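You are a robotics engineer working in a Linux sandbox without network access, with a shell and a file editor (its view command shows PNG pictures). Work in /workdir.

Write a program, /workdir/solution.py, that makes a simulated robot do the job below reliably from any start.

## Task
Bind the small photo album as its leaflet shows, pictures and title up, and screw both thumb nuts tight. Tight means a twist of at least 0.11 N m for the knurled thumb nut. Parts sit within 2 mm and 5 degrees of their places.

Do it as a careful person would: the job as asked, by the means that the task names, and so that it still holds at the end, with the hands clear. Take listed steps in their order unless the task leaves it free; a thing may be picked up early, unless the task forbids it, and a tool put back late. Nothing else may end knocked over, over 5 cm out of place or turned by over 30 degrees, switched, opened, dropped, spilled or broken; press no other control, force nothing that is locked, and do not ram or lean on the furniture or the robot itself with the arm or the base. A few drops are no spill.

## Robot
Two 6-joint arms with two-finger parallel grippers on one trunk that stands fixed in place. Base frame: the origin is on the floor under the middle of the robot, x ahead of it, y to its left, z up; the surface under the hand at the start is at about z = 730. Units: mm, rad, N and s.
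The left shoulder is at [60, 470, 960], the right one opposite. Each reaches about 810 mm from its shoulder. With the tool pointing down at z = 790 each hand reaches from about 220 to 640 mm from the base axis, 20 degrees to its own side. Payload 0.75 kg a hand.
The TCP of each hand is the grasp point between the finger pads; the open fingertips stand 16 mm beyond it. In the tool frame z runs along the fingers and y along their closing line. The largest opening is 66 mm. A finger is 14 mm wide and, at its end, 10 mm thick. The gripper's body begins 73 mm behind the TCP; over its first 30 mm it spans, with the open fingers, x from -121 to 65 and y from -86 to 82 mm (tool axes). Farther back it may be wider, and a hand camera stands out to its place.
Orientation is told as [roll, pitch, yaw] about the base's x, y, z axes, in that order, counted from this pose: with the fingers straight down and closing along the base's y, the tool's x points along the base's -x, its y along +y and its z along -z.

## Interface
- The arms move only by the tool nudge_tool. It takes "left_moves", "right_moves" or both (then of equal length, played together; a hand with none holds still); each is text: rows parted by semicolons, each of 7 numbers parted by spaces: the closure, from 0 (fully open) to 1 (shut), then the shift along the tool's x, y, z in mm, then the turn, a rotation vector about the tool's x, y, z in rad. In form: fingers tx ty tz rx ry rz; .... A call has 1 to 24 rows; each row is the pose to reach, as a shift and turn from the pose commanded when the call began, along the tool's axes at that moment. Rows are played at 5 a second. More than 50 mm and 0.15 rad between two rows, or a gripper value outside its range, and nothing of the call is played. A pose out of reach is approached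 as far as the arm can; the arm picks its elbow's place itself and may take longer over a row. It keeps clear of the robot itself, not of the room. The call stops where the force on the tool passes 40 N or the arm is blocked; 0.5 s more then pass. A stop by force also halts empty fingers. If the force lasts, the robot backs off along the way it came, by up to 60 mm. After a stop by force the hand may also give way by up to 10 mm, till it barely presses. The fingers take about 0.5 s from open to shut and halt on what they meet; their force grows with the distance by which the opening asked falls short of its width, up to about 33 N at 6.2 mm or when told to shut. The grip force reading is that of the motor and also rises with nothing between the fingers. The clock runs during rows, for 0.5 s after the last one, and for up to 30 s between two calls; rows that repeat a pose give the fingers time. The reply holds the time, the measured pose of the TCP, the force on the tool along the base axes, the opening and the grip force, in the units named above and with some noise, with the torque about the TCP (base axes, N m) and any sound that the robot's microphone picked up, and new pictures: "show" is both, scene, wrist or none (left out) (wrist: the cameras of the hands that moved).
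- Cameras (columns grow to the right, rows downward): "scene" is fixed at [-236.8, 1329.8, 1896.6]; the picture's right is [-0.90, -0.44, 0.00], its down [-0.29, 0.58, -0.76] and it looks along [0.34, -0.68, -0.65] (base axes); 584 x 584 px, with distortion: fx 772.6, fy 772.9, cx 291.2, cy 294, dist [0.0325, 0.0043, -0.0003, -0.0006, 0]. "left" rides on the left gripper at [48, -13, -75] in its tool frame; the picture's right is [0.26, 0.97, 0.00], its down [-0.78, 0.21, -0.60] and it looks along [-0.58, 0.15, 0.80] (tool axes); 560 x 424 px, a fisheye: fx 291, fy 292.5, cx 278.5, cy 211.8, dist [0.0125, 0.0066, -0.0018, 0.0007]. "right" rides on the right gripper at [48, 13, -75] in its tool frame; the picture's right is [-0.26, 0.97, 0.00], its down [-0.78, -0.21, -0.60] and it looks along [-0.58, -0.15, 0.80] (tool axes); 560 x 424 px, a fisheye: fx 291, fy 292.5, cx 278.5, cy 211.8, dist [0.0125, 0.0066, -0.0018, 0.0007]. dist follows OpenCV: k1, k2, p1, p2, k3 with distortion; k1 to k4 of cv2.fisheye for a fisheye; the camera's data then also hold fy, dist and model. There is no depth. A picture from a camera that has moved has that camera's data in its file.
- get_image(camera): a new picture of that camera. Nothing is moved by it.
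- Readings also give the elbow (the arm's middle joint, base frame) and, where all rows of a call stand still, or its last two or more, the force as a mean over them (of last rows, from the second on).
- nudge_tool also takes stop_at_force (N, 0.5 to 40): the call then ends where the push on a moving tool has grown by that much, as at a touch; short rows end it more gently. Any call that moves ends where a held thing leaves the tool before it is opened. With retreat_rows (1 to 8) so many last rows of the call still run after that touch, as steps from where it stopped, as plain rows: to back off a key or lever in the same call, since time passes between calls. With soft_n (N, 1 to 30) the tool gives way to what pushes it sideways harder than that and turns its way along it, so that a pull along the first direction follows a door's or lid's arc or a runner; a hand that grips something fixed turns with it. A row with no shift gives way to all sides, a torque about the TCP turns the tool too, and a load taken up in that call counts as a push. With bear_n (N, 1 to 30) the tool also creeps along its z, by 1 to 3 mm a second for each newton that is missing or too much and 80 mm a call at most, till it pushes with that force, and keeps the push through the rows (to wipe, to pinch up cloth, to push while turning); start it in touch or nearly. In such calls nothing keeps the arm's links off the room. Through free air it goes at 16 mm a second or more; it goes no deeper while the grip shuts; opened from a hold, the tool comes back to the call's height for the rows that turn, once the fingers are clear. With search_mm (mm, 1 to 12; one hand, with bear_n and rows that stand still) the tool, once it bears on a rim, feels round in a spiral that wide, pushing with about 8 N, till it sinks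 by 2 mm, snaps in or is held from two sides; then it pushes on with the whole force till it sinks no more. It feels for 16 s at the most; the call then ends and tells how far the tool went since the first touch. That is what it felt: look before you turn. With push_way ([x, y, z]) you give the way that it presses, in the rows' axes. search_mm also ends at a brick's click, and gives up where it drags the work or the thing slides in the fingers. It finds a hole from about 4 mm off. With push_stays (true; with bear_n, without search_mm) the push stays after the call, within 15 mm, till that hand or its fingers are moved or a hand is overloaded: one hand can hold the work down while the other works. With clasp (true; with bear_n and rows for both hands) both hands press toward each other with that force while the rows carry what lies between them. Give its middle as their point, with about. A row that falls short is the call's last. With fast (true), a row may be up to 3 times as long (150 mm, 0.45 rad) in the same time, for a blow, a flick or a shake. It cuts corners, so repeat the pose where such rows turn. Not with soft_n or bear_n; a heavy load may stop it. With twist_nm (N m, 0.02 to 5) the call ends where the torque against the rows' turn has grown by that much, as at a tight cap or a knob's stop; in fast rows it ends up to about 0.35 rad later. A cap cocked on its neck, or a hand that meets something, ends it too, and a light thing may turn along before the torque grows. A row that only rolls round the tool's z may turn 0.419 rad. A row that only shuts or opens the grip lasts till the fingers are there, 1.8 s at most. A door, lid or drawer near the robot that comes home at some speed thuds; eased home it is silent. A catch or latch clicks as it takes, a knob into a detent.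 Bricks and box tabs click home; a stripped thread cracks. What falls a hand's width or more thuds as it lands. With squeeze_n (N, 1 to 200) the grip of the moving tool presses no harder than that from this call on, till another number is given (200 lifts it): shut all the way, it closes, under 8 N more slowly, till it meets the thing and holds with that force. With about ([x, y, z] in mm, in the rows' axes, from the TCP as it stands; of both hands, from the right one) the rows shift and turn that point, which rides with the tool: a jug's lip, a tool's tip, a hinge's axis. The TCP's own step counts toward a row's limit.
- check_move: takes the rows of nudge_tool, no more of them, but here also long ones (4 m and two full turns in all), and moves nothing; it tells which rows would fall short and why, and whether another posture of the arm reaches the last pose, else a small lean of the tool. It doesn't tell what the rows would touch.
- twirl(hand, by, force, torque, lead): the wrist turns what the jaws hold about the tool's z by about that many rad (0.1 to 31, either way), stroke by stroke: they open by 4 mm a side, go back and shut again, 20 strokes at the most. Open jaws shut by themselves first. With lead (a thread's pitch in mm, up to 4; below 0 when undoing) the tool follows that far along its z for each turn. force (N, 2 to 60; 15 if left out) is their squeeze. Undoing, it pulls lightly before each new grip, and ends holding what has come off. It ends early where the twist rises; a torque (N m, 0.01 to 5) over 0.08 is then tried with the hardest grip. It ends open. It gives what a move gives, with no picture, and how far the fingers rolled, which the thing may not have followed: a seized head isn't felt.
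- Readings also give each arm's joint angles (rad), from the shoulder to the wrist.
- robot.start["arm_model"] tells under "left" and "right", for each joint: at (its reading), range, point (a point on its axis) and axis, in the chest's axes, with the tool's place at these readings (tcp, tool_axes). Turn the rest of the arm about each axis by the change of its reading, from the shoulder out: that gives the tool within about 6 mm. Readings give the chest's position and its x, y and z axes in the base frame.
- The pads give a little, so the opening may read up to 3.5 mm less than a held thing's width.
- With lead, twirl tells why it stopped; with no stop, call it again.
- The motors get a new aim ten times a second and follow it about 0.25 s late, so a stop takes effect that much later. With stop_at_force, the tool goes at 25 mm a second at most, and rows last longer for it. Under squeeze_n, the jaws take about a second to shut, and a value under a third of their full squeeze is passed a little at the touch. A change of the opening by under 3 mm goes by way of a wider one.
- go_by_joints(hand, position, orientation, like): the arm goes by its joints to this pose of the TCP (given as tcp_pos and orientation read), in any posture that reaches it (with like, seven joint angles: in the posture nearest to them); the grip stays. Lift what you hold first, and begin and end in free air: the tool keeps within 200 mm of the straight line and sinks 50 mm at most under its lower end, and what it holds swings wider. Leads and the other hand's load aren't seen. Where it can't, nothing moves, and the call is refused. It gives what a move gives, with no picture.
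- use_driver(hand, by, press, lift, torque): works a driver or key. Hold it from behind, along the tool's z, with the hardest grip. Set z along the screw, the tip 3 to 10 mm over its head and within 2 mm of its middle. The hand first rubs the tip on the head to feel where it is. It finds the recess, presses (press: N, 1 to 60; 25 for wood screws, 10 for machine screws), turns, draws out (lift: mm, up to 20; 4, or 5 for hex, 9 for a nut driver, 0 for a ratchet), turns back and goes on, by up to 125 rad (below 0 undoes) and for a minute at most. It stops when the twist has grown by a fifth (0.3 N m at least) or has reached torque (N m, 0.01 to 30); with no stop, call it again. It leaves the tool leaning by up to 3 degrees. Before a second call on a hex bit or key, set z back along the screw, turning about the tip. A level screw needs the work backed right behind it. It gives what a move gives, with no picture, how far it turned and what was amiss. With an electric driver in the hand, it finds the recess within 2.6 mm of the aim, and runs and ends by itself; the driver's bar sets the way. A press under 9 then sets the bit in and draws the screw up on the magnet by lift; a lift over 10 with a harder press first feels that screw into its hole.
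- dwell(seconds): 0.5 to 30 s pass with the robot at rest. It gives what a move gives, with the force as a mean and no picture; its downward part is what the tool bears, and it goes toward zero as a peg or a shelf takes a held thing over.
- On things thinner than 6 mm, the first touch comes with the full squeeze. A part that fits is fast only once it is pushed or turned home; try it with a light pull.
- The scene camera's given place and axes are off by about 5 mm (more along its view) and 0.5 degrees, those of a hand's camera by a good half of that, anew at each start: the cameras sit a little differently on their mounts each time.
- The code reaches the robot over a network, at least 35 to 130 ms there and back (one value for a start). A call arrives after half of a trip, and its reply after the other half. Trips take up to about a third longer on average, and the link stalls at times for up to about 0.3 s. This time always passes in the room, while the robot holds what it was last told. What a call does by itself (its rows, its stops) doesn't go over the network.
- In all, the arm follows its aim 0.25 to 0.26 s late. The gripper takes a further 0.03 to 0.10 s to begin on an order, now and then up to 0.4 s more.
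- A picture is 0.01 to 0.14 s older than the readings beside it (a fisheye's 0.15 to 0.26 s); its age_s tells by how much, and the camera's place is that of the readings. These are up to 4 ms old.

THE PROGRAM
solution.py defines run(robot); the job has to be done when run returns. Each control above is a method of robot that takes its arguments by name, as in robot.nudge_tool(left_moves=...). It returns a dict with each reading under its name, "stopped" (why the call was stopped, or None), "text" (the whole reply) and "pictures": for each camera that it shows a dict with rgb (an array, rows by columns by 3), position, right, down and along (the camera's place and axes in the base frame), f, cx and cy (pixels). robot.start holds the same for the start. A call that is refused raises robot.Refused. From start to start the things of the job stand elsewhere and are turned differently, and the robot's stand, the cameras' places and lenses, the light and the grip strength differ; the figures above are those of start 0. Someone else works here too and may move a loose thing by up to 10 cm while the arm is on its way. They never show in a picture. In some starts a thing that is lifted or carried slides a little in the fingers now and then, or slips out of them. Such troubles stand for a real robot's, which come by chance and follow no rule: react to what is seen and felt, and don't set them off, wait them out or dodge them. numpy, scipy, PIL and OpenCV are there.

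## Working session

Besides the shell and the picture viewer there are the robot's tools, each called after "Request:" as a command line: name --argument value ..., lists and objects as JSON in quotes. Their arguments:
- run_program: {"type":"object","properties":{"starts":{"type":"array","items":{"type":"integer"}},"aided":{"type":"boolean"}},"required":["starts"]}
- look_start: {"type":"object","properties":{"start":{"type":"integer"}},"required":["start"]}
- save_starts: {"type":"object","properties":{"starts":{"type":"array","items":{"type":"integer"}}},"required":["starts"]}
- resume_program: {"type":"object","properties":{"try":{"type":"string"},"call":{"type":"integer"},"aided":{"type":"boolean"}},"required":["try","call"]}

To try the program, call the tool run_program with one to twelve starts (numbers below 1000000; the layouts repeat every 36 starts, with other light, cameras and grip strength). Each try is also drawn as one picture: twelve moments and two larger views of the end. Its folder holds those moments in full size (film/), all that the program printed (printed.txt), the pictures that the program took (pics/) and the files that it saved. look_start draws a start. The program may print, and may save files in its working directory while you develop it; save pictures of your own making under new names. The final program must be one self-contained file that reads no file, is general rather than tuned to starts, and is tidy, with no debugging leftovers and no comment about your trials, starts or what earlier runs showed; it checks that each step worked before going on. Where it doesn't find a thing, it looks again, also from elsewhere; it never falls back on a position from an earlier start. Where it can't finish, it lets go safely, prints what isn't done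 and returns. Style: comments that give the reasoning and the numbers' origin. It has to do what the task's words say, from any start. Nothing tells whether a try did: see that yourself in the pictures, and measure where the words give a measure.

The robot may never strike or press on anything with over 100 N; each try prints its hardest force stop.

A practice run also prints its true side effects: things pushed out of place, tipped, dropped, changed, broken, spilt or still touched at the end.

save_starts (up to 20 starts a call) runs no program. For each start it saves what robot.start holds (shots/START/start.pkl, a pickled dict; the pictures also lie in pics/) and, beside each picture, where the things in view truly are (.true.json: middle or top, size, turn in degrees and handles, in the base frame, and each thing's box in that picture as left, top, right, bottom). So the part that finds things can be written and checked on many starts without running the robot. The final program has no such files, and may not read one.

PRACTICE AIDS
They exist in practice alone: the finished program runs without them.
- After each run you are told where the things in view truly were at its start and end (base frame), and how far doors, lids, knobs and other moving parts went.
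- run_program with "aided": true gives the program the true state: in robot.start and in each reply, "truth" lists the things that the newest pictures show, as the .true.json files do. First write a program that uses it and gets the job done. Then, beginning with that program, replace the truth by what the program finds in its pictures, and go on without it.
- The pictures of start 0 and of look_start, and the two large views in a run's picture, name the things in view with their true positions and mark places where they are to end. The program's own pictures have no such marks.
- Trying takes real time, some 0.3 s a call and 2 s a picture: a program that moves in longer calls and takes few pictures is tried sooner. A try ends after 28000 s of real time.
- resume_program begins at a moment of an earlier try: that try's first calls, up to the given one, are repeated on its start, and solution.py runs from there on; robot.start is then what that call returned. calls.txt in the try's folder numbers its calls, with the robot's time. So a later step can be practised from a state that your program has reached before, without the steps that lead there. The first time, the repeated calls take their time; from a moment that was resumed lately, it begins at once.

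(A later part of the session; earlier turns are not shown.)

```bash
cd /workdir && cat src/h_scene.py src/j_survey.py
```

```text
# ----------------------------------------------------------------------------------- the scene

PARTS_LEVEL = 747.0     # most parts lie on a rest, with their upper side at about this height


def shown(view, colour, points):
    """How likely each point is to show a material, and whether the picture holds it at all."""
    pixels = view.pixels(points).reshape(1, -1, 2)
    return sample(view.colour(colour), pixels)[0], sample(view.clear, pixels)[0] > 0


def share_shown(views, colour, points):
    likes, seen = np.hstack([shown(view, colour, points) for view in views])
    return (likes * seen).sum() / max(seen.sum(), len(points) / 5)


def plausible(fit):
    """Whether a part could rest there; the leaflet's drawings stand upright and higher."""
    return 715 < fit.pose[2, 3] < 800 and (fit.shape is NUT or lean_of(fit.pose) < 0.7)


def sightings_in(view, shapes):
    """What a picture shows of these kinds of parts. The finds stay with the picture."""
    unsought = [shape for shape in shapes if shape not in view.sightings]
    plan = Plan(view, PARTS_LEVEL) if unsought else None
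    for shape in unsought:
        view.sightings[shape] = [Sighting(fit) for fit in find_in_view(shape, plan)
                                 if plausible(fit)]
    return [sighting for shape in shapes for sighting in view.sightings[shape]]


def jig_shown(view, place):
    """How clearly a picture shows pine around the back cover and posts on it, if it lies so."""
    rim = np.vstack([patch(190, 0, middle=(0, 42 * a)) for a in (-1, 1)])
    posts = [np.array([(x, HOLE_Y, z) for z in range(10, 33, 2)]) for x in (-HOLE_X, HOLE_X)]
    return (share_shown([view], "pine", carry(place, rim))
            * min(share_shown([view], "brass", carry(place, post)) for post in posts)) ** 2


def landmarks(views):
    """Sightings of the covers and pages, for a calibration; as yet they may differ by 45 mm."""
    shapes, chosen = [BACK_COVER, FRONT_COVER, *PAGES], []
    finds = [(view, sighting) for view in views for sighting in sightings_in(view, shapes)]
    for shape in shapes:
        own = sorted(((view, s, s.place()) for view, s in finds if s.key is shape),
                     key=lambda find: find[1].support)
        votes = np.array([jig_shown(view, place) if shape is BACK_COVER else sighting.support
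                          for view, sighting, place in own])
        if len(own) and votes.max() > 0.05:
            agree = np.array([[np.linalg.norm((a - b)[:2, 3]) < 45 and a[:3, 0] @ b[:3, 0] > 0.9
                               for *_, a in own] for *_, b in own])
            best = itertools.compress(own, agree[np.argmax(agree @ votes)])
            chosen += {view: sighting for view, sighting, _ in best}.values()
    return chosen


class Ground:
    """Where the pictures have shown free table and pine wood; newer pictures outweigh older."""

    CELL = 3.0
    SPOTS = grid(np.arange(100, 790, CELL), np.arange(-520, 680, CELL))

    def __init__(self):
        self.free, self.pine, self.table = np.zeros((3, *self.SPOTS.shape[:2]), np.float32)

    def add(self, view):
        eye = view.pose[:3, 3] - (0, 0, TABLE)
        slant = np.linalg.norm(self.SPOTS[..., :2] - eye[:2], axis=2) / eye[2]
        trust = np.clip(1.4 - slant, 0, 0.7)        # none beyond 55 degrees off the plumb
        for height in (TABLE + 15, TABLE + 1):      # a rest's top and foot
            pixels = view.pixels(self.SPOTS + (0, 0, height))
            weight = trust * sample(view.clear, pixels)
            pine, bare = (sample(view.colour(name), pixels) for name in ("pine", "bare"))
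            self.pine += weight * bare * (pine - 2 * (bare - pine) - self.pine) / 2
        self.free += weight * (sample(view.colour("table"), pixels) - self.free)
        # The table is what lies between the larger patches of its wood.
        wood = cv2.findNonZero(np.uint8(cv2.blur(self.free, (9, 9)) > 0.6))
        if wood is not None:
            cv2.fillConvexPoly(self.table, cv2.convexHull(wood), 1)

    def cells(self, points):
        """The indices of the cells that hold these points."""
        index = np.int32((points[..., :2] - self.SPOTS[0, 0, :2]) / self.CELL + 0.5)
        return tuple(np.clip(index[..., 1 - k], 0, self.free.shape[k] - 1) for k in (0, 1))

    def rests(self, jig):
        """Pose and length of each rest: the rectangle that takes in most pine and least table."""
        pine, found = self.pine * self.table, []
        pine[self.cells(carry(jig, patch(260, 104, step=2)))] = -0.3
        for length in REST_LENGTHS:
            size = (round(length / self.CELL) | 1, round(REST_WIDTH / self.CELL) | 1)
            best, place = 0.1 * size[0] * size[1], None
            for turned, place_of in turned_maps(pine, pine > 0.3, self.SPOTS, (self.CELL,) * 2,
                                                (40, 16), 1.5):
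                _, score, _, cell = cv2.minMaxLoc(box_sum(turned, size))
                if score > best:
                    best, place = score, raised(place_of(*cell), TABLE)
            if place is not None:
                found.append((place, length))
                pine[self.cells(carry(place, patch(length + 12, REST_WIDTH + 12, step=2)))] = -0.3
        return found


class Part:
    """A loose part as it was last seen."""

    def __init__(self, shape, place):
        self.shape, self.support = shape, 0
        self.put_at(place)

    def put_at(self, place):
        self.pose, self.covariance, self.views = place, spread(5, 5, 5, 0.1, 0.1, 0.1), []

    def take_over(self, fit):
        """Adopts a new fit, unless it is vaguer than the last one and agrees with it."""
        moved = np.linalg.norm(self.middle - carry(fit.pose, (0, 0, self.shape.height / 2))) > 5
        if moved or np.trace(fit.covariance[:3, :3]) < np.trace(self.covariance[:3, :3]) + 0.5:
            self.pose, self.covariance, self.support = fit.pose, fit.covariance, fit.support
            self.views = fit.views

    @property
    def middle(self):
        return carry(self.pose, (0, 0, self.shape.height / 2))

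    def is_at(self, place):
        if self.shape is NUT:
            return np.linalg.norm((carry(place, (0, 0, NUT_HEIGHT / 2)) - self.middle)[:2]) < 14
        return overlap(place, self.pose, self.shape.width) > 0.45

    def gap_over(self, points):
        """How far the part's underside is above each point; NaN where it isn't above or below."""
        up = self.pose[2, :3]
        own = carry(inverse(self.pose), points)
        gaps = -own[:, 2] / up[2]
        inside = (abs(own + gaps[:, None] * up)[:, :2] < (LENGTH / 2, self.shape.width / 2)).all(1)
        return np.where(inside, gaps, np.nan)

    def lies_on(self, other):
        """Whether this part is in the way of lifting another."""
        if other is self or other.shape is NUT and self.shape is NUT:
            return False
        if self.shape is NUT:
            return other.gap_over(self.middle[None])[0] < 0
        points = carry(other.pose, other.shape.top(3) * (1, 1, 0.5))
        gaps = self.gap_over(points) + self.shape.thickness / 2
        shared = np.isfinite(gaps)
        if shared.sum() < 3:
            return False
        evidence = np.clip(gaps[shared].mean() / 5, -1, 1)
        # Where a spacer meets a leaf, the colour tells better than the heights which is on top.
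        for spacer, leaf, sign in ((self, other, 1), (other, self, -1)):
            if spacer.shape is SPACER_STRIP and leaf.shape not in (SPACER_STRIP, NUT):
                for view in spacer.views:
                    grey, seen = shown(view, "grey", points[shared])
                    evidence += sign * ((2 * grey - 1) * seen).sum() / (len(grey) + 40)
        return evidence > 0


class Scene:
    """The jig, the rests and the parts that are not yet on the posts."""

    def __init__(self, jig):
        self.jig = flat_pose(*jig[:2, 3], JIG_TOP, yaw_of(jig))
        self.ground, self.rests, self.parts = Ground(), [], []
        self.stacked, self.nutted = [], []      # the leaves on the posts; the posts with a nut

    @property
    def stack_height(self):
        """The height at which the next leaf will rest; a spacer is as thick as the photos."""
        return COVER + sum(shape.thickness for shape in self.stacked)

    @property
    def next_shape(self):
        return (LEAVES + [NUT])[len(self.stacked)]

    def seats(self, shape):
        """The poses in which a part of this kind is in its place, if its turn were now."""
        if shape is NUT:
            x = -HOLE_X if HOLE_X in self.nutted else HOLE_X
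            return [self.post(x) @ flat_pose(0, 0, -NUT_SINKS, yaw)
                    for yaw in np.arange(12) * np.pi / 6]
        seat = self.jig @ pose((0, HOLE_Y - shape.hole_y, self.stack_height))
        return [seat, seat @ HALF_TURN] if shape is SPACER_STRIP else [seat]

    def post(self, x):
        """The pose of a post's tip."""
        return self.jig @ pose((x, HOLE_Y, POST_TOP))

    def offsets(self, shape, place):
        """For each hole of a part at this pose: its distance from its post, and its height over
        the place where it belongs."""
        seat = min(self.seats(shape), key=lambda seat: -seat[:3, 0] @ place[:3, 0])
        misses = carry(place, shape.holes) - carry(seat, shape.holes)
        return np.linalg.norm(misses[:, :2], axis=1), misses[:, 2]

    def is_threaded(self, part):
        """Whether the part whose turn it is has the posts through its holes."""
        aside, above = self.offsets(part.shape, part.pose)
        below_tips = POST_TOP - self.stack_height - 3 if part.shape is not NUT else 4.0
        return (part.shape is self.next_shape and aside.max() < 3 and part.pose[2, 2] > 0.95
                and -4 < above.min() and above.max() < below_tips)

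    def is_over_seat(self, part):
        """Whether a loose part reaches over the stack."""
        points = carry(inverse(self.jig), carry(part.pose, part.shape.top()))
        over = (abs(points[:, :2]) < (LENGTH / 2 + 2, LEAF_WIDTH / 2 + 2)).all(1)
        return (over & (points[:, 2] > self.stack_height + 1)).any()

    def surface(self, without):
        """Points, a millimetre apart, on the upper side of everything but one part."""
        fixtures = [(raised(self.jig, TABLE - JIG_TOP), JIG)]
        fixtures += [(place, rest_patches(length)) for place, length in self.rests]
        points = [carry(place, patch(length, width, height, 1, middle))
                  for place, patches in fixtures for length, width, height, middle in patches]
        # Beside a spacer the photos of the page below stand as high as the spacer will.
        top = self.stacked[-1] if self.stacked else BACK_COVER
        top = PAGES[0] if top.is_page else BACK_COVER
        things = [(top, raised(self.jig, self.stack_height - top.thickness))]
        things += [(NUT, self.post(x)) for x in self.nutted]
        things += [(part.shape, part.pose) for part in self.parts if part is not without]
        return np.vstack(points + [carry(place, shape.top(1)) for shape, place in things])

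    def of(self, shape):
        return [part for part in self.parts if part.shape is shape]

    def update(self, views):
        """Takes in new pictures, made with empty hands."""
        shapes, finds = dict.fromkeys(LEAVES[len(self.stacked):] + [NUT]), []
        for view in views:
            self.ground.add(view)
            finds += [(view, sighting) for sighting in sightings_in(view, shapes)]
        self.rests = self.ground.rests(self.jig)
        finds.sort(key=lambda find: -find[1].support)
        self.parts = [part for shape in shapes for part in self.revise(shape, finds, views)]
        self.parts = [part for part in self.parts if not self.is_mirage(part)]

    def revise(self, shape, finds, views):
        """The parts of one kind: those that the pictures confirm or at least don't rule out."""
        known, found = self.of(shape), []
        guesses = [(s.place(), first_doubt(view, s.place())) for view, s in finds if s.key is shape]
        for guess, doubt in guesses + [(part.pose, spread(3, 3, 3, 0.06, 0.06, 0.04))
                                       for part in known]:
            on_table = self.ground.table[self.ground.cells(guess[:3, 3])]
            if not on_table or any(part.is_at(guess) for part in found):
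                continue
            fit = confirmed(shape, views, guess, doubt)
            if fit and not any(part.is_at(fit.pose) for part in found):
                found.append(next((part for part in known
                                   if part.is_at(fit.pose) and part not in found),
                                  Part(shape, fit.pose)))
                found[-1].take_over(fit)
        unseen = [part for part in known if part not in found
                  and not any(other.is_at(part.pose) for other in found)
                  and share_shown(views, "bare", carry(part.pose, shape.core)) < 0.35]
        parts = sorted(found, key=lambda part: -part.support) + unseen
        return parts if shape in (SPACER_STRIP, NUT) else parts[:1]

    def is_mirage(self, part):
        """Whether a find is a part that is in its place already, or a spot in a photo."""
        if part.shape is SPACER_STRIP and self.stacked:
            top = self.seats(SPACER_STRIP)[0]
            below = part.middle[2] < top[2, 3] - 1 or self.stacked[-1] is SPACER_STRIP
            return below and part.is_at(top) and np.linalg.norm(part.middle - top[:3, 3]) < 9
        if part.shape is NUT:
            on_post = any(part.is_at(self.post(x)) for x in self.nutted)
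            around = part.middle + ring(6) * 6
            return on_post or any((leaf.gap_over(around) > -PAGE_PHOTOS).all()
                                  for leaf in self.parts if leaf.shape.is_page)
        return False


def confirmed(shape, views, guess, doubt):
    """A fit to the four pictures that show a spot best, if two of them bear it out."""
    def worth(view):
        seen = shown(view, "bare", carry(guess, shape.top(10)))[1].mean()
        return seen / np.linalg.norm(view.pose[:3, 3] - guess[:3, 3]) ** 2 if seen > 0.25 else 0

    views = sorted(filter(worth, views), key=worth)[-4:]
    if len(views) < 2:
        return None
    fit = Fit(shape, views, guess, doubt)
    if shape is NUT and believable(fit):
        fit = fit_nut(views, fit.pose)
    least = (8, 0.5) if shape is NUT else (12, 0.25)
    agreeing = sum(w.sum() > least[0] and w.mean() > least[1] for w in fit.weights if len(w))
    solid = share_shown(views, "bare", carry(fit.pose, shape.core)) < 0.2
    return fit if believable(fit) and plausible(fit) and agreeing >= 2 and solid else None
# ------------------------------------------------------------------------------ looking around

# Stations of the tool as x and y from the jig, height, yaw and tilt; y and yaw are mirrored for
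# the right arm. The camera looks back past the fingers, away from the side that its yaw tells.
OVERVIEW = [(-75, 330, 980, np.pi, -0.25), (65, 330, 980, np.pi, -0.2), (185, 300, 960, np.pi, 0),
            (65, 480, 980, np.pi / 2, -0.1), (65, 330, 980, np.pi / 2, 0),
            (65, 170, 960, np.pi / 2, 0)]
AT_THE_JIG = [(0, 20, 880, np.pi / 2, 0), (0, 40, 860, np.pi / 2, 0.3),
              (30, 10, 880, -np.pi / 2, -0.2), (50, 40, 900, np.pi, 0)]
AHEAD = np.array([335.0, 0.0])      # the middle of the space that both arms reach


class Hands:
    """Both arms. They take turns, because one that is close by bends the other's way."""

    def __init__(self, robot):
        self.arms = [Arm(robot, side) for side in ("left", "right")]
        self.arm, self.priors = self.arms[1], {}
        for arm in self.arms:
            arm.take_aim()

    def use(self, arm):
        if arm is not self.arm:
            self.arm.park()
            self.arm = arm

    def look_from(self, x, y, z, yaw, tilt):
        """A picture from this station or the nearest within reach, in a list; else none."""
        arm = self.arm
        home = np.array([360, 0.6 * arm.kinematics.shoulder[1]])
        for share, swerve in itertools.product(np.arange(0, 0.9, 0.08), (0, 0.3, -0.3)):
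            place = tool_pose(*((x, y) + share * (home - (x, y))), z, yaw + swerve, tilt)
            if arm.reaches(place):
                arm.travel(place)
                return [arm.look()]
        return []

    def tour(self, arm, stations, origin):
        """Pictures from some stations. The table ends sooner on the right than on the left."""
        self.use(arm)
        arm.grip(FULL_OPENING)
        side, scale = (1, 1.0) if arm.side == "left" else (-1, 0.55)
        return [view for x, y, z, yaw, tilt in stations for view in
                self.look_from(origin[0] + x, origin[1] + side * scale * y, z, side * yaw, tilt)]

    def gauge_camera(self, views):
        """Learns a camera's place on the tool and its colour cast from its first pictures."""
        arm = self.arm
        arm.kinematics.errors[10:], information = calibrate_mount(views)
        prior = np.diag(ERROR_SIGMA ** -2.0)
        prior[10:, 10:] = np.linalg.inv(np.linalg.inv(information)
                                        + spread(0.3, 0.3, 0.3, 0.001, 0.001, 0.001))
        self.priors[arm.kinematics] = (arm.kinematics.errors.copy(), prior)
        for view in views:
            view.refresh()
        arm.cast = colour_cast(views)
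        for view in views:
            view.balance(arm.cast)

    def survey(self):
        """Looks over the table with both hands, learns the arms' errors and finds the parts."""
        views, origin = [], AHEAD
        for arm in self.arms:
            own = self.tour(arm, OVERVIEW, origin)
            self.gauge_camera(own)
            views += own
            origin = self.find_jig(views, origin)[:2, 3]
            views += self.tour(arm, AT_THE_JIG, origin)
        scene = Scene(self.find_jig(views, origin))
        scene.update(views)
        return scene

    def find_jig(self, views, origin):
        """Calibrates the arms with these pictures, and with more if they don't show the jig."""
        for shift in ((0, -120), (60, 100), (-40, -200), None):
            sightings = landmarks(views)
            if sum(sighting.key is BACK_COVER for sighting in sightings) >= 2:
                places = calibrate(self.priors, sightings)
                say('calibrated', len(sightings), 'misfit', np.percentile([s.misfit for s in sightings], [50, 80, 95]), show(places[BACK_COVER]))  # dbg
                for view in views:
                    view.refresh()
                return places[BACK_COVER]
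            if shift:
                views += self.tour(self.arm, OVERVIEW[-2:] + AT_THE_JIG[-1:], origin + shift)
        raise Setback("the jig with the back cover isn't to be seen")

    def look_at(self, scene, spot):
        """Looks at a spot from three sides, with the arm that is nearer to it."""
        self.use(min(self.arms, key=lambda arm: np.linalg.norm(arm.kinematics.shoulder - spot)
                     - 60 * (arm is self.arm)))
        self.arm.grip(FULL_OPENING)
        toward = self.arm.kinematics.shoulder - spot
        yaws = np.arctan2(toward[1], toward[0]) + np.array([-0.9, 0, 0.9])
        scene.update([view for yaw in yaws for view in self.look_from(
            spot[0] + 60 * np.cos(yaw), spot[1] + 60 * np.sin(yaw), 910, yaw, 0)])

    def search(self, scene, attempt):
        """Looks over the whole table again, each time from other places and other sides."""
        shift = 45 * ring(5)[2 * attempt % 5, :2]
        stations = [(x, y, z - 40, yaw + 0.5 * (-1) ** attempt, tilt) for x, y, z, yaw, tilt in OVERVIEW]
        stations += [(0, 330, 920, 0, 0), (0, 130, 920, 0.3, 0), (170, 90, 920, 2.4, 0.2)]
        for arm in sorted(self.arms, key=lambda arm: arm is not self.arm):
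            scene.update(self.tour(arm, stations, scene.jig[:2, 3] + shift))
```

```bash
cd /workdir && cat src/i_planning.py
```

```text
# ------------------------------------------------------------------------------------ planning
# A hold is a part's pose in the tool's axes. Choices are weighed by costs without a unit.

GRIP_DEPTH = 3.0            # how far the fingertips reach below a leaf where there is room
NUT_DEPTH = 5.5             # and beyond the middle of a nut's head
TILTS = np.radians(np.arange(-30, 51, 5))       # beyond these the gripper's body meets the table
REGRASP_COST = 4.0          # of laying a part down somewhere better and taking it again
STAND_FRONT, STAND_TOP = 184.0, 847.0           # the robot's own stand, with a margin
# The hand's outermost points: the ends of the fingers' rail, the camera, the bracket opposite
# to it and the fingers' backs.
HAND = np.array([(x, side * y, z) for side in (-1, 1) for x, y, z in (
    (10, 86, -73), (-10, 86, -73), (65, 15, -73), (65, 15, -100), (-110, 20, -88),
    (-125, 20, -125), (-24, 30, -38), (10, 45, -55), (-10, 45, -55))], float)


def opening_for(shape):
    """Five millimetres to spare on each side, as far as the gripper opens."""
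    return min(FULL_OPENING, shape.width + 10)


def backed(tool, distance):
    """The tool drawn back upward, but in the plane between its fingers if it leans sideways."""
    return pose(unit((0, 0, 1) - tool[2, 1] * tool[:3, 1]) * distance) @ tool


def spots_of(places, points):
    """The same points carried by each of several poses."""
    turned = np.asarray(points, float) @ places[..., :3, :3].swapaxes(-1, -2)
    return turned + places[..., None, :3, 3]


def tilt_of(tools):
    return np.arctan2(-tools[..., 2, 0], -tools[..., 2, 2])


def reach_costs(arm, tools):
    """An arm's cost for each pose; it is endless where the hand would meet the robot's stand."""
    points = spots_of(tools, HAND)
    meets = ((points[..., 0] < STAND_FRONT) & (points[..., 2] < STAND_TOP)).any(-1)
    return np.where(meets, np.inf, arm.kinematics.stretch(tools))


class Relief:
    """The heights of all that the hand must keep clear of, with 2 mm to spare all round."""

    CELL = 1.5
    CORNER, SIZE = np.array([0.0, -600.0]), np.array([600, 900])
    BODY = patch(180, 164, -73, 26, middle=(-28, 0))        # the gripper's, from its description

    def __init__(self, scene, without):
        points = scene.surface(without)
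        points = points[np.argsort(points[:, 2])]
        heights = np.full(self.SIZE, TABLE, np.float32)
        heights[self.cells(points)] = points[:, 2]
        self.heights = cv2.dilate(heights, np.ones((3, 3)))
        self.broad = cv2.dilate(heights, np.ones((17, 17)))

    def cells(self, points):
        index = np.clip(np.int32((points[..., :2] - self.CORNER) / self.CELL), 0, self.SIZE - 1)
        return index[..., 0], index[..., 1]

    def under(self, points):
        return self.heights[self.cells(points)]

    def lift(self, tools, shape=None):
        """How far the tool must rise from each pose to grip or free a part there, or stay shut."""
        held, inner = (shape.width / 2, opening_for(shape) / 2) if shape else (0, 0)
        finger = [(x, y, FINGERTIP) for x in (-7, 0, 7)
                  for y in (held, inner, inner + 5, inner + 9.5)]
        finger += [(x, inner + y, FINGERTIP - rise) for rise in (12, 40)
                   for x in (-7 - 0.35 * rise, 0, 8 + 0.2 * rise) for y in (0, 9.5 + 0.5 * rise)]
        fingers = spots_of(tools, np.vstack([finger, np.multiply(finger, (1, -1, 1))]))
        body = spots_of(tools, self.BODY)
        return np.maximum((self.under(fingers) - fingers[..., 2]).max(1, initial=0),
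                          (self.broad[self.cells(body)] - body[..., 2]).max(1) + 3)


# Across a leaf, with the camera toward either end, at any offset from the middle and any tilt.
LEAF_GRASPS = np.array([flip @ tool_pose(offset, 0, 0, 0, tilt) @ pose((0, 0, -FINGERTIP))
                        for flip in (np.eye(4), HALF_TURN) for offset in range(-75, 76, 10)
                        for tilt in TILTS])


def unrolled(place, share=1.0, height=0.0):
    """A leaf's pose, turned about a line along it toward where its short edges are level."""
    roll = np.arctan2(place[2, 1], place[2, 2])
    return place @ pose((0, 0, height), (-share * roll, 0, 0)) @ pose((0, 0, -height))


def leaf_grasps(part, relief):
    """Poses of the tool at a leaf or spacer, what each lacks of the full depth, and its cost."""
    shape = part.shape
    # A spacer is too narrow to tell its roll; the jaws right it. At a leaf that leans sideways
    # the hand may lean less than the leaf does, or its lower finger would ride over the edge.
    place = unrolled(part.pose, 1.0, SPACER / 2) if shape is SPACER_STRIP else part.pose
    shares = (0, 1 / 3, 2 / 3, 1) if abs(place[2, 1]) > 0.06 else (0,)
    frames = np.repeat([unrolled(place, share) for share in shares], len(LEAF_GRASPS), axis=0)
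    tools = frames @ np.tile(LEAF_GRASPS, (len(shares), 1, 1))
    corners = [(x, side * shape.width / 2, FINGERTIP) for side in (-1, 1) for x in (-7, 7)]
    higher_tip = spots_of(inverse(place) @ tools, corners)[..., 2].reshape(-1, 2, 2).min(2).max(1)
    tools[:, :3, 3] -= frames[:, :3, 2] * (higher_tip + GRIP_DEPTH)[:, None]
    lift = relief.lift(tools, shape)
    tools[:, :3, 3] += frames[:, :3, 2] * lift[:, None]
    # Under 1.5 mm of bite a grasp grows doubtful; on a page the photos' edge may still catch.
    lacking = np.maximum(0, lift - GRIP_DEPTH - (shape.thickness - 1.5))
    return tools, lift, 0.15 * lift + (0.8 if shape.is_page else 2.0) * lacking ** 1.5


def nut_grasps(part, relief):
    """Poses of the tool at a nut's head. The jaws close across the axis of one that leans."""
    axis, asides = part.pose[:3, 2], np.array([-3.5, 0, 3.5])
    yaws = np.arange(24) * np.pi / 12
    if lean_of(part.pose) > 0.3:
        yaws = np.arctan2(axis[1], axis[0]) + np.array([0, np.pi])
    tools = np.array([tool_pose(*carry(part.pose, (0, 0, NUT_HEAD)), yaw, tilt)
                      @ pose((aside, 0, NUT_DEPTH - FINGERTIP))
                      for yaw in yaws for tilt in TILTS for aside in asides])
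    lift = relief.lift(tools, NUT)
    tools[:, 2, 3] += lift
    # Laid down at the utmost tilt, the nut should stand nearly upright.
    tilts = tilt_of(inverse(part.pose) @ tools)
    return tools, lift, ((lift / 2.5) ** 2 + abs(np.resize(asides, len(tools))) / 3
                         + abs(tilts - np.clip(tilts, TILTS[0], TILTS[-1])) / 0.05)


def seating_costs(arm, shape, grasps, seats, relief):
    """What it costs to bring a part to each seat (rows) with each grasp (in the part's axes).

    Also returns how far above its seat it must be let go, which is little for a leaf: one that
    falls down the posts tends to wedge. A spacer is let go over the photos beside it.
    """
    tools = (np.array(seats)[:, None] @ grasps).reshape(-1, 4, 4)
    lift = relief.lift(tools, shape)
    tilt = tilt_of(tools)
    limit = {SPACER_STRIP: 8.0, NUT: 0.5}.get(shape, 4.5)
    possible = (lift < limit) & (abs(tools[:, 2, 1]) < 0.09) & (-0.45 < tilt) & (tilt < 0.65)
    costs = np.where(possible, reach_costs(arm, tools) + (tilt / 0.38) ** 2, np.inf)
    return costs.reshape(len(seats), -1), lift.reshape(len(seats), -1)


def offset_costs(shape, grasps):
    """Best is 20 mm toward the camera's end: then the camera sees both holes of a held leaf."""
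    offsets = spots_of(grasps, [(0, 0, FINGERTIP)])[:, 0, 0] * -np.sign(grasps[:, 1, 1])
    return ((offsets - 20) / (30 if shape is SPACER_STRIP else 45)) ** 2 * (shape is not NUT)


def failure_costs(tools, failures):
    """Poses near one at which the hand has failed are shunned."""
    apart = [np.linalg.norm((tools - failure)[:, :3, 1:] * (60, 20, 1), axis=(1, 2))
             for failure in failures]
    return sum(3 * np.exp(-(distance / 20) ** 2) for distance in apart)


def reaches_from_above(arm, tool):
    return arm.reaches(tool, backed(tool, 100))


class Grasp:
    """The cheapest way to take a part: straight to its seat or, failing that, to lay it down.

    A hand that is `poised` over the part stays there unless another grasp is clearly better.
    """

    def __init__(self, scene, arms, part, seats, failures, poised=None):
        self.part, self.wanted, self.cost = part, bool(seats), np.inf
        shape, relief = part.shape, Relief(scene, part)
        tools, lifts, costs = (nut_grasps if shape is NUT else leaf_grasps)(part, relief)
        costs = costs + failure_costs(tools, failures)
        grasps = inverse(unrolled(part.pose) if shape is SPACER_STRIP else part.pose) @ tools
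        awkward = offset_costs(shape, grasps) + (tilt_of(tools) / 0.9) ** 2
        options = []
        for arm in arms:
            taking = costs + reach_costs(arm, tools)
            if poised:
                apart = np.linalg.norm((tools - poised.tool)[:, :3] * (40, 40, 40, 1), axis=(1, 2))
                taking += np.where(arm is poised.arm, np.minimum(apart / 40, 0.8), 0.8)
            ways = [(None, REGRASP_COST * bool(seats) + awkward / 2)]
            if seats:
                ways += zip(seats, seating_costs(arm, shape, grasps, seats, relief)[0] + awkward)
            options += [(taking[i] + cost[i], arm, seat, i) for seat, cost in ways
                        for i in np.flatnonzero(taking + cost < 60)]
        reaches = functools.cache(lambda arm, i: reaches_from_above(arm, tools[i]))
        for total, arm, seat, i in sorted(options, key=lambda option: option[0])[:600]:
            if reaches(arm, i) and (seat is None or reaches_from_above(arm, seat @ grasps[i])):
                self.cost, self.arm, self.tool, self.lift = total, arm, tools[i], lifts[i]
                self.direct = seat is not None  # dbg
                break


class Pull:
    """The cheapest way to draw a leaf from where the hand can't straddle it.

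    That is close to the robot's stand or far out. The shut fingers reach in at a slant, hook
    behind the leaf near one end and go by `way`, toward the middle of the arm's reach.
    """

    def __init__(self, scene, arms, part, failures):
        self.part, self.cost, relief = part, np.inf, Relief(scene, part)
        across, lengths = unit(np.cross(part.pose[:3, 0], (0, 0, 1))), np.arange(0, 81, 5.0)
        for side, offset, swerve, tilt in itertools.product((-1, 1), (-75, -60, -45, 45, 60, 75),
                                                            (-0.4, 0, 0.4), (0.55, 0.7)):
            edge = carry(part.pose, (offset, side * part.shape.width / 2, 0))
            way = turn((0, 0, swerve)) @ across * side
            hook = edge - across * side * (6 + 10 * abs(swerve)) - (0, 0, GRIP_DEPTH)
            tool = tool_pose(*hook, np.arctan2(way[1], way[0]), tilt) @ pose((-7, 0, -FINGERTIP))
            lifts = relief.lift(np.array([pose(way * length) @ tool for length in lengths]))
            front = edge + (lengths + part.shape.width + 3)[:, None] * way
            count = np.cumprod((lifts < GRIP_DEPTH + 2) & (relief.under(front) < edge[2] + 4)).sum()
            if count < 6:
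                continue
            tool, way = raised(tool, lifts[:count].max()), way * lengths[count - 1]
            for arm in arms:
                middle = (380, arm.kinematics.shoulder[1] / 2)
                before, after = (np.linalg.norm(spot[:2] - middle) for spot in (edge, edge + way))
                cost = (2 * REGRASP_COST + after / 200 + (after - before) / 25 + abs(swerve) + tilt
                        + (reach_costs(arm, tool[None]) + failure_costs(tool[None], failures))[0])
                if after < before - 15 and cost < self.cost and arm.reaches(tool, pose(way) @ tool):
                    self.cost, self.arm, self.tool, self.way = cost, arm, tool, way


def plan_seating(scene, arm, part, hold, seats=None):
    """The seat for a held part and the height over it at which to let go; None if none suits."""
    seats, grasp = seats or scene.seats(part.shape), inverse(hold)
    costs, lifts = seating_costs(arm, part.shape, grasp[None], seats, Relief(scene, part))
    return next(((seats[i], lifts[i, 0]) for i in np.argsort(costs[:, 0])
                 if costs[i, 0] < np.inf and reaches_from_above(arm, seats[i] @ grasp)), None)


def resting_places(scene, shape, relief):
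    """Level poses in which a part can lie, on free table or across a rest, and their costs."""
    ground = scene.ground
    free = (ground.free > 0.5) & (relief.under(ground.SPOTS) == TABLE)
    room = cv2.distanceTransform(cv2.medianBlur(np.uint8(free), 3), cv2.DIST_L2, 3) * ground.CELL
    spots = ground.SPOTS[::4, ::4][room[::4, ::4] > shape.width / 2 + 12] + (0, 0, TABLE)
    places = np.tile([flat_pose(0, 0, 0, yaw) for yaw in np.arange(24) * np.pi / 12],
                     (len(spots), 1, 1))
    places[:, :3, 3] = np.repeat(spots, 24, axis=0)
    outline = patch(shape.length, shape.width, step=12)
    spare = room[ground.cells(spots_of(places, outline))].min(1, initial=99)
    places, costs = places[spare > 5], 10 / np.minimum(spare[spare > 5], 25)
    # Rails give the fingers room to reach below a leaf. Laid over one rail only, it tips by some
    # degrees until its other end is on the table.
    across = [(rest @ flat_pose(x, y, RAIL_HEIGHT, np.radians(side * 90 + skew)), abs(y) / 70)
              for rest, length in scene.rests for side in (-1, 1) for skew in (-30, -15, 0, 15, 30)
              for y in (-100, -80, -12, 0, 12, 80, 100) for x in np.arange(-length, length, 8)
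              if abs(x) + 60 * abs(np.tan(np.radians(skew))) + shape.width / 4 + 15 < length / 2]
    if across and shape is not NUT:
        across, tipping = map(np.array, zip(*across))
        around = spots_of(across, patch(shape.length + 10, shape.width + 10, step=8))
        clear = (np.isin(relief.under(around) - TABLE, (0, REST_BOARD, RAIL_HEIGHT)).all(1)
                 & (ground.table[ground.cells(around)].mean(1) > 0.9))
        places, costs = np.vstack([places, across[clear]]), np.r_[costs, tipping[clear]]
    return places, costs + np.linalg.norm(places[:, :2, 3] - scene.jig[:2, 3], axis=1) / 300


def plan_parking(scene, arms, arm, part, grasp):
    """Where to lay a held part down so that it can be taken to its seat from there.

    `grasp` is the tool's pose in the part's axes. Returns the part's pose as it is let go.
    """
    shape, relief = part.shape, Relief(scene, part)
    places, costs = resting_places(scene, shape, relief)
    costs += reach_costs(arm, places @ grasp)
    order = np.argsort(costs)[:min(4000, np.isfinite(costs).sum())]
    places, costs = places[order], costs[order]
    # The next grasps that would do, reckoned with the fingertips as low as the part's underside.
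    nexts = np.array([flip @ tool_pose(offset * (shape is not NUT), 0, 7 * abs(np.sin(tilt)), 0, tilt)
                      @ pose((0, 0, -FINGERTIP)) for flip in (np.eye(4), HALF_TURN)
                      for offset in (20, 40) for tilt in TILTS[2:-2:2]])
    onward = np.full(len(places), 2 * REGRASP_COST)
    for other in arms:
        seating = seating_costs(other, shape, nexts, scene.seats(shape), relief)[0].min(0)
        onward = np.minimum(onward, (reach_costs(other, places[:, None] @ nexts) + seating
                                     + offset_costs(shape, nexts)).min(1, initial=np.inf))
    lifts = relief.lift(places @ grasp, shape)
    for i in np.argsort(costs + onward + lifts / 8)[:400]:
        place = raised(places[i], lifts[i])
        if reaches_from_above(arm, place @ grasp):
            return place
    return None


def choose(scene, arms, failures, poised=None):
    """The next move: the part whose turn it is or else what lies on it or over its seat."""
    shape, options = scene.next_shape, []
    for part in scene.of(shape):
        first, moves = next((other for other in scene.parts if scene.is_over_seat(other)), part), 0
        while moves < 3 and (upper := [other for other in scene.parts if other.lies_on(first)]):
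            first, moves = upper[0], moves + 1
        plan = Grasp(scene, arms, first, scene.seats(shape) * (first.shape is shape), failures, poised)
        if plan.cost > 2 * REGRASP_COST and first.shape is not NUT:
            plan = min(plan, Pull(scene, arms, first, failures), key=lambda plan: plan.cost)
        # A part with few edges found may be half hidden, or not there at all.
        doubtful = part.support < 60 and shape is not NUT
        options.append((plan.cost + 10 * moves + 2 * doubtful, plan))
    cost, plan = min(options, key=lambda option: option[0], default=(np.inf, None))
    return plan if cost < np.inf else None
```

```bash
cd /workdir && cat src/e_fitting.py src/f_calibration.py
```

```text
# ------------------------------------------------------------------ fitting a shape to pictures

class Edges:
    """The places in one picture where a shape's edges may be, near where a pose puts them."""

    def __init__(self, view, shape, place, covariance):
        self.view = view
        points, outward, along, usable = shape.edges_from(carry(inverse(place), view.pose[:3, 3]))
        to_camera = inverse(view.pose) @ place
        pixels, beside, beyond = (view.lens(carry(to_camera, points + way))
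                                  for way in (0, 0.1 * along, 0.1 * outward))
        normals = (beside - pixels)[:, ::-1] * (1, -1)
        normals *= (np.sign(((beyond - pixels) * normals).sum(1))
                    / (np.linalg.norm(normals, axis=1) + 1e-9))[:, None]
        usable &= sample(view.clear, pixels[None])[0] > 0
        self.index = np.flatnonzero(usable)
        self.points, self.normals = points[usable], normals[usable]
        self.reach = 2.0
        self.found, self.strength = np.zeros((2, len(self.points), 3))
        # How far each edge moves across its line with a step of the pose.
        steps = np.vstack([np.zeros(3), np.eye(3) * 0.01])[:, None]
        across = (view.lens(carry(to_camera, self.points + steps)) * self.normals).sum(2)
        shifts = (across[1:] - across[0]).T / 0.01
        self.slopes = np.hstack([shifts, np.cross(self.points, shifts)])
        if usable.any():
            sigma = np.sqrt(((self.slopes @ covariance) * self.slopes).sum(1))
            self.search(shape, pixels[usable], shape.looks[usable], np.minimum(2 + 2.2 * sigma, 30))

    def search(self, shape, pixels, looks, reaches):
        """Keeps the three best edges on the line across each point."""
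        self.reach = np.percentile(reaches, 80)
        offsets = np.arange(-np.ceil(reaches.max()) - 3, np.ceil(reaches.max()) + 3.1, 0.5)
        lines = pixels[:, None] + offsets[:, None] * self.normals[:, None]
        aside = 1.2 * self.normals[:, None, ::-1] * (1, -1)
        rgb, own = (sum(sample(image, lines + k * aside) for k in (-1, 0, 1)) / 3
                    for image in (self.view.rgb, self.view.colour(shape.colour)))
        rgb /= self.view.level

        def at(values, shift):
            return values[:, 6 + shift:len(offsets) - 6 + shift]

        red, green, blue = cv2.split(rgb)
        white, light = np.minimum(np.minimum(red, green), blue), (red + green + blue) / 3
        signal = np.choose(looks.astype(int)[:, None], [
            np.sqrt(sum((at(tone, 1) - at(tone, -1)) ** 2 for tone in (red, green, blue))),
            2 * (at(white, 1) - at(white, -1)),
            2 * at(light, 0) - at(light, 3) - at(light, -3),
            (at(own, -2) - at(own, 2)) / 3])
        inside = np.maximum(at(own, -3), at(own, -5))
        ends = inside * (1 - np.minimum(at(own, 4), at(own, 6)))
        gate = np.choose(looks.astype(int)[:, None], [
            ends,
            np.clip((at(white, 3) - 0.9) / 0.3, 0, 1) * np.clip(3 * inside, 0.3, 1),
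            np.minimum(at(own, 6), at(own, -6)) / 2 + 0.5,
            ends])
        clear = sample(self.view.clear, lines) > 0
        score = np.clip(signal / 0.12, 0, 1) * gate * at(clear, 2) * at(clear, -2)
        score *= np.abs(at(offsets[None], 0)) <= reaches[:, None]
        score = score[:, 1:-1] * ((signal[:, 1:-1] >= signal[:, :-2])
                                  & (signal[:, 1:-1] > signal[:, 2:]))
        best = np.argsort(-score, axis=1)[:, :3]
        self.strength = np.take_along_axis(score, best, 1)
        self.found = offsets[6] + 0.5 * peak_places(signal, best + 1)

    def match(self, step, scale):
        """After a step of the pose: for each point, the likeliest edge's distance and weight."""
        misses = self.found - (self.slopes @ step)[:, None]
        weights = self.strength / (1 + (misses / scale) ** 2) ** 2
        rows, best = np.arange(len(misses)), weights.argmax(1)
        return misses[rows, best], weights[rows, best]


class Fit:
    """The pose that best lays a shape's edges on those of some pictures, given a first guess.

    `support` counts the edge points that were found and `share` is their part of those in view.
    Steps and covariances are along the part's own axes.
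    """

    def __init__(self, shape, views, guess, covariance):
        self.shape, self.views, self.pose = shape, views, guess
        prior, doubt = np.linalg.inv(covariance), covariance
        for done in (1, 2, 3):
            self.edges = [Edges(view, shape, self.pose, doubt) for view in views]
            gone, step = step_between(guess, self.pose), np.zeros(6)
            # Far edges count at first; then the scale narrows to a pixel.
            for scale in np.geomspace(max(e.reach for e in self.edges) * 0.8, 1.2, 7):
                self.information, pull = np.zeros((6, 6)), np.zeros(6)
                for edges in self.edges:
                    misses, weights = edges.match(step, scale)
                    weighted = edges.slopes.T * weights / max(scale / 2, 1) ** 2
                    self.information += weighted @ edges.slopes
                    pull += weighted @ misses
                self.covariance = np.linalg.inv(self.information + prior)
                step = step + self.covariance @ (pull - prior @ (gone + step))
            self.pose = stepped(self.pose, step)
            self.weights = [edges.match(step, 1.8)[1] for edges in self.edges]
            self.support = sum(weights.sum() for weights in self.weights)
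            self.share = self.support / max(1, sum(map(len, self.weights)))
            if self.share < 0.15:
                break
            doubt = 2 * self.covariance + covariance * 0.1 ** done

    def share_of(self, chosen):
        """The share that was found of some of the shape's points, and how many were in view."""
        weights = np.concatenate([w[chosen[e.index]] for w, e in zip(self.weights, self.edges)])
        return weights.sum() / max(1, len(weights)), len(weights)


class Plan:
    """A picture redrawn as seen from straight above, on a level plane, 2 mm to a cell."""

    CELL = 2.0

    def __init__(self, view, height):
        eye = view.pose[:3, 3]
        reach = 1.6 * (eye[2] - height)     # to about 60 degrees off the plumb line
        span = np.arange(-reach, reach, self.CELL)
        self.view, self.spots = view, grid(span + eye[0], span + eye[1], height)
        self.pixels = np.float32(view.pixels(self.spots))
        self.seen = np.float32(sample(view.clear, self.pixels) > 0)
        self.bare = self.colour("bare")

    def colour(self, name):
        return sample(self.view.colour(name), self.pixels) * self.seen

    def bars(self, colour, width, most):
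        """Poses of the likeliest bars of this colour and width and of the leaves' length.

        Bare table counts against a bar; what is hidden or covered by other parts counts neither
        way, and the same colour beside or beyond it counts against it.
        """
        own = self.colour(colour)
        layers = np.dstack([own - self.bare, own])
        steps = (5.0, 2.0 if width < 30 else 3.0)
        size = (round(LENGTH / steps[0]) | 1, round(width / steps[1]) - 1 | 1)
        peaks = []
        for turned, place_of in turned_maps(layers, cv2.blur(own, (5, 5)) > 0.7, self.spots, steps,
                                            (26, 8), 5):
            fill, near, far = (box_sum(turned[..., k], (size[0] + 2 * a, size[1] + 2 * b))
                               for k, a, b in ((0, 0, 0), (1, 1, 1), (1, 3, 4)))
            score = (fill - 1.2 * (far - near)) * steps[0] * steps[1] / (LENGTH * width)
            tops = (score > 0.22) & (score >= cv2.dilate(score, np.ones((5, 15))))
            peaks += [(score[y, x], place_of(x, y)) for y, x in np.argwhere(tops)]
        chosen = []
        for _, bar in sorted(peaks, key=lambda peak: -peak[0]):
            if len(chosen) < most and not any(overlap(bar, other, width) > 0.6 for other in chosen):
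                chosen.append(bar)
        return chosen

    def dots(self, colour):
        """Poses of the spots of this colour that are about as large as a thumb nut."""
        own = self.colour(colour)
        score = cv2.GaussianBlur(own, (0, 0), 2) - cv2.blur(own, (19, 19))
        tops = (score > 0.5) & (score >= cv2.dilate(score, np.ones((11, 11))))
        return [pose(spot) for spot in self.spots[tops][:6]]


def box_sum(image, size):
    return cv2.boxFilter(image, -1, size, normalize=False, borderType=cv2.BORDER_CONSTANT)


def turned_maps(image, marked, spots, steps, margin, degrees):
    """The marked part of a map, redrawn at each yaw with cells of the given two sizes in mm.

    With each drawing comes a function that tells the pose of one of its cells.
    """
    marks = np.argwhere(marked)[:, ::-1]
    if len(marks) < 40:
        return
    cell = spots[0, 1, 0] - spots[0, 0, 0]
    image = cv2.blur(image, (2, 2), anchor=(0, 0))
    for yaw in np.radians(np.arange(0, 180, degrees)):
        axes = turn((0, 0, yaw))[:2, :2] * steps / cell
        cells = marks @ np.linalg.inv(axes).T
        low, high = cells.min(0) - margin, cells.max(0) + margin
        warp = np.column_stack([axes, axes @ low])

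        def place_of(x, y, warp=warp, yaw=yaw):
            return flat_pose(*(spots[0, 0] + np.r_[warp @ (x, y, 1) + 0.5, 0] * cell), yaw)

        yield cv2.warpAffine(image, warp, tuple(np.int32(high - low).tolist()),
                             flags=cv2.INTER_LINEAR | cv2.WARP_INVERSE_MAP), place_of


def overlap(place, other, width):
    """The share of a bar's middle line that runs within another bar, seen from above."""
    line = carry(place, np.linspace(-LENGTH / 2, LENGTH / 2, 18)[:, None] * (1, 0, 0))
    line = (line - other[:3, 3]) @ turn((0, 0, yaw_of(other)))
    return np.mean((abs(line[:, 0]) < LENGTH / 2 + 30) & (abs(line[:, 1]) < 0.6 * width))


HALF_TURN = pose(rotation=(0, 0, np.pi))


def first_doubt(view, place):
    """How far a part may be from a guess made on a level plane: mostly along the line of sight."""
    sight = carry(inverse(place), view.pose[:3, 3])
    sight = np.r_[sight / sight[2], 0, 0, 0]
    return spread(4, 2, 1, 0.12, 0.1, 0.03) + np.outer(sight, sight) * 9 ** 2


def find_in_view(shape, plan):
    """The fits of a kind of part that one picture bears out, the best first."""
    if shape is NUT:
        marks = [raised(dot, NUT_HEIGHT - NUT_HEAD) for dot in plan.dots(shape.colour)]
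    elif shape.is_page:
        # The photos break up a page's colour, so it is found by the plain strip with the holes.
        marks = [bar @ flip @ pose((0, -18.5, 0)) for bar in plan.bars(shape.colour, 21, 2)
                 for flip in (np.eye(4), HALF_TURN)]
    else:
        marks = plan.bars(shape.colour, shape.width, 6 if shape is SPACER_STRIP else 3)
        marks += [bar @ HALF_TURN for bar in marks if shape is not SPACER_STRIP]
    guesses = [raised(mark, -shape.thickness) for mark in marks]
    fits = [Fit(shape, [plan.view], guess, first_doubt(plan.view, guess)) for guess in guesses]
    return sorted(filter(believable, fits), key=lambda fit: -fit.support)


def believable(fit):
    """Whether enough of a shape's edges were found, and those that tell it from look-alikes."""
    shape = fit.shape
    if fit.support < (8 if shape is NUT else 25) or fit.share < (0.25 if shape is SPACER_STRIP else 0.35):
        return False
    if shape.is_page or shape is FRONT_COVER:
        share, count = fit.share_of(shape.looks != OUTLINE)
        return share > 0.3 and count >= 10
    return True


def fit_nut(views, guess):
    """Tries a nut upright, on its side and on its head; upright wins unless it fits worse."""
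    middle = carry(guess, (0, 0, NUT_HEAD))
    ways = [(0, 0), (0, np.pi)] + [(yaw, np.pi / 2) for yaw in np.arange(8) * np.pi / 4]
    fits = [Fit(NUT, views, flat_pose(*middle, yaw) @ pose(rotation=(0, tip, 0))
                @ pose((0, 0, -NUT_HEAD)), spread(4, 4, 4, 0.12, 0.12, 0.01)) for yaw, tip in ways]
    return max(fits, key=lambda fit: fit.support * (1.1 if fit is fits[0] else 1))
# --------------------------------------------------------------------------------- calibration

# What the error model leaves unexplained between one posture and another.
POSTURE_DOUBT = spread(0.3, 0.3, 0.3, 0.002, 0.002, 0.002)


class Sighting:
    """A resting part's pose relative to the camera in one picture."""

    def __init__(self, fit):
        view = fit.views[0]
        self.key, self.kinematics, self.joints = fit.shape, view.kinematics, view.joints
        self.relative, self.support = inverse(view.pose) @ fit.pose, fit.support
        self.information = fit.information @ np.linalg.inv(np.eye(6)
                                                           + POSTURE_DOUBT @ fit.information)

    def place(self, errors=None):
        return self.kinematics.camera_pose(self.joints, errors) @ self.relative


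def calibrate(priors, sightings):
    """Sets the arms' errors so that all sightings of each part agree; returns the parts' poses.

    `priors` gives each arm's kinematics its expected errors and their information matrix.
    The back cover lies level in its jig, which ties the result to the table.
    """
    places = {}
    for sighting in sorted(sightings, key=lambda s: np.trace(s.information[:3, :3])):
        places[sighting.key] = sighting.place()
    count = len(ERROR_USUAL)
    slots = {arm: count * i + np.arange(count) for i, arm in enumerate(priors)}
    slots.update({key: count * len(priors) + 6 * i + np.arange(6) for i, key in enumerate(places)})
    for tolerance in (100, 40, 15, 8, 4, 3, 3):
        size = count * len(priors) + 6 * len(places)
        normal, pull = np.eye(size) * 1e-4, np.zeros(size)

        def add(columns, slopes, miss, information):
            normal[np.ix_(columns, columns)] += slopes.T @ information @ slopes
            pull[columns] -= slopes.T @ information @ miss

        for arm, (expected, information) in priors.items():
            add(slots[arm], np.eye(count), arm.errors - expected, information)
        if BACK_COVER in places:
            jig = places[BACK_COVER]
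            slopes = np.zeros((3, 6))
            slopes[0, 2], slopes[1, 4], slopes[2, 3] = 1, -1, 1
            add(slots[BACK_COVER], slopes, np.array([jig[2, 3] - JIG_TOP, jig[2, 0], jig[2, 1]]),
                np.linalg.inv(spread(1.0, 0.002, 0.002)))
        nudged = {}
        for sighting in sightings:
            arm, joints = sighting.kinematics, sighting.joints
            if id(joints) not in nudged:
                nudged[id(joints)] = [arm.camera_pose(joints, arm.errors + nudge)
                                      for nudge in np.diag(ERROR_SIGMA) * 1e-3]
            seen = sighting.place()
            changes = inverse(seen) @ np.array(nudged[id(joints)]) @ sighting.relative
            slopes = np.hstack([changes[:, :3, 3], changes[:, [2, 0, 1], [1, 2, 0]]]).T
            miss = step_between(places[sighting.key], seen)
            sighting.misfit = np.sqrt(max(0, miss @ sighting.information @ miss))
            add(np.r_[slots[arm], slots[sighting.key]],
                np.hstack([slopes / (ERROR_SIGMA * 1e-3), -np.eye(6)]), miss,
                sighting.information / (1 + (sighting.misfit / tolerance) ** 2) ** 2)
        step = np.linalg.solve(normal, pull)
        for arm in priors:
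            arm.errors = arm.errors + step[slots[arm]]
        places = {key: stepped(place, step[slots[key]]) for key, place in places.items()}
    return places
```

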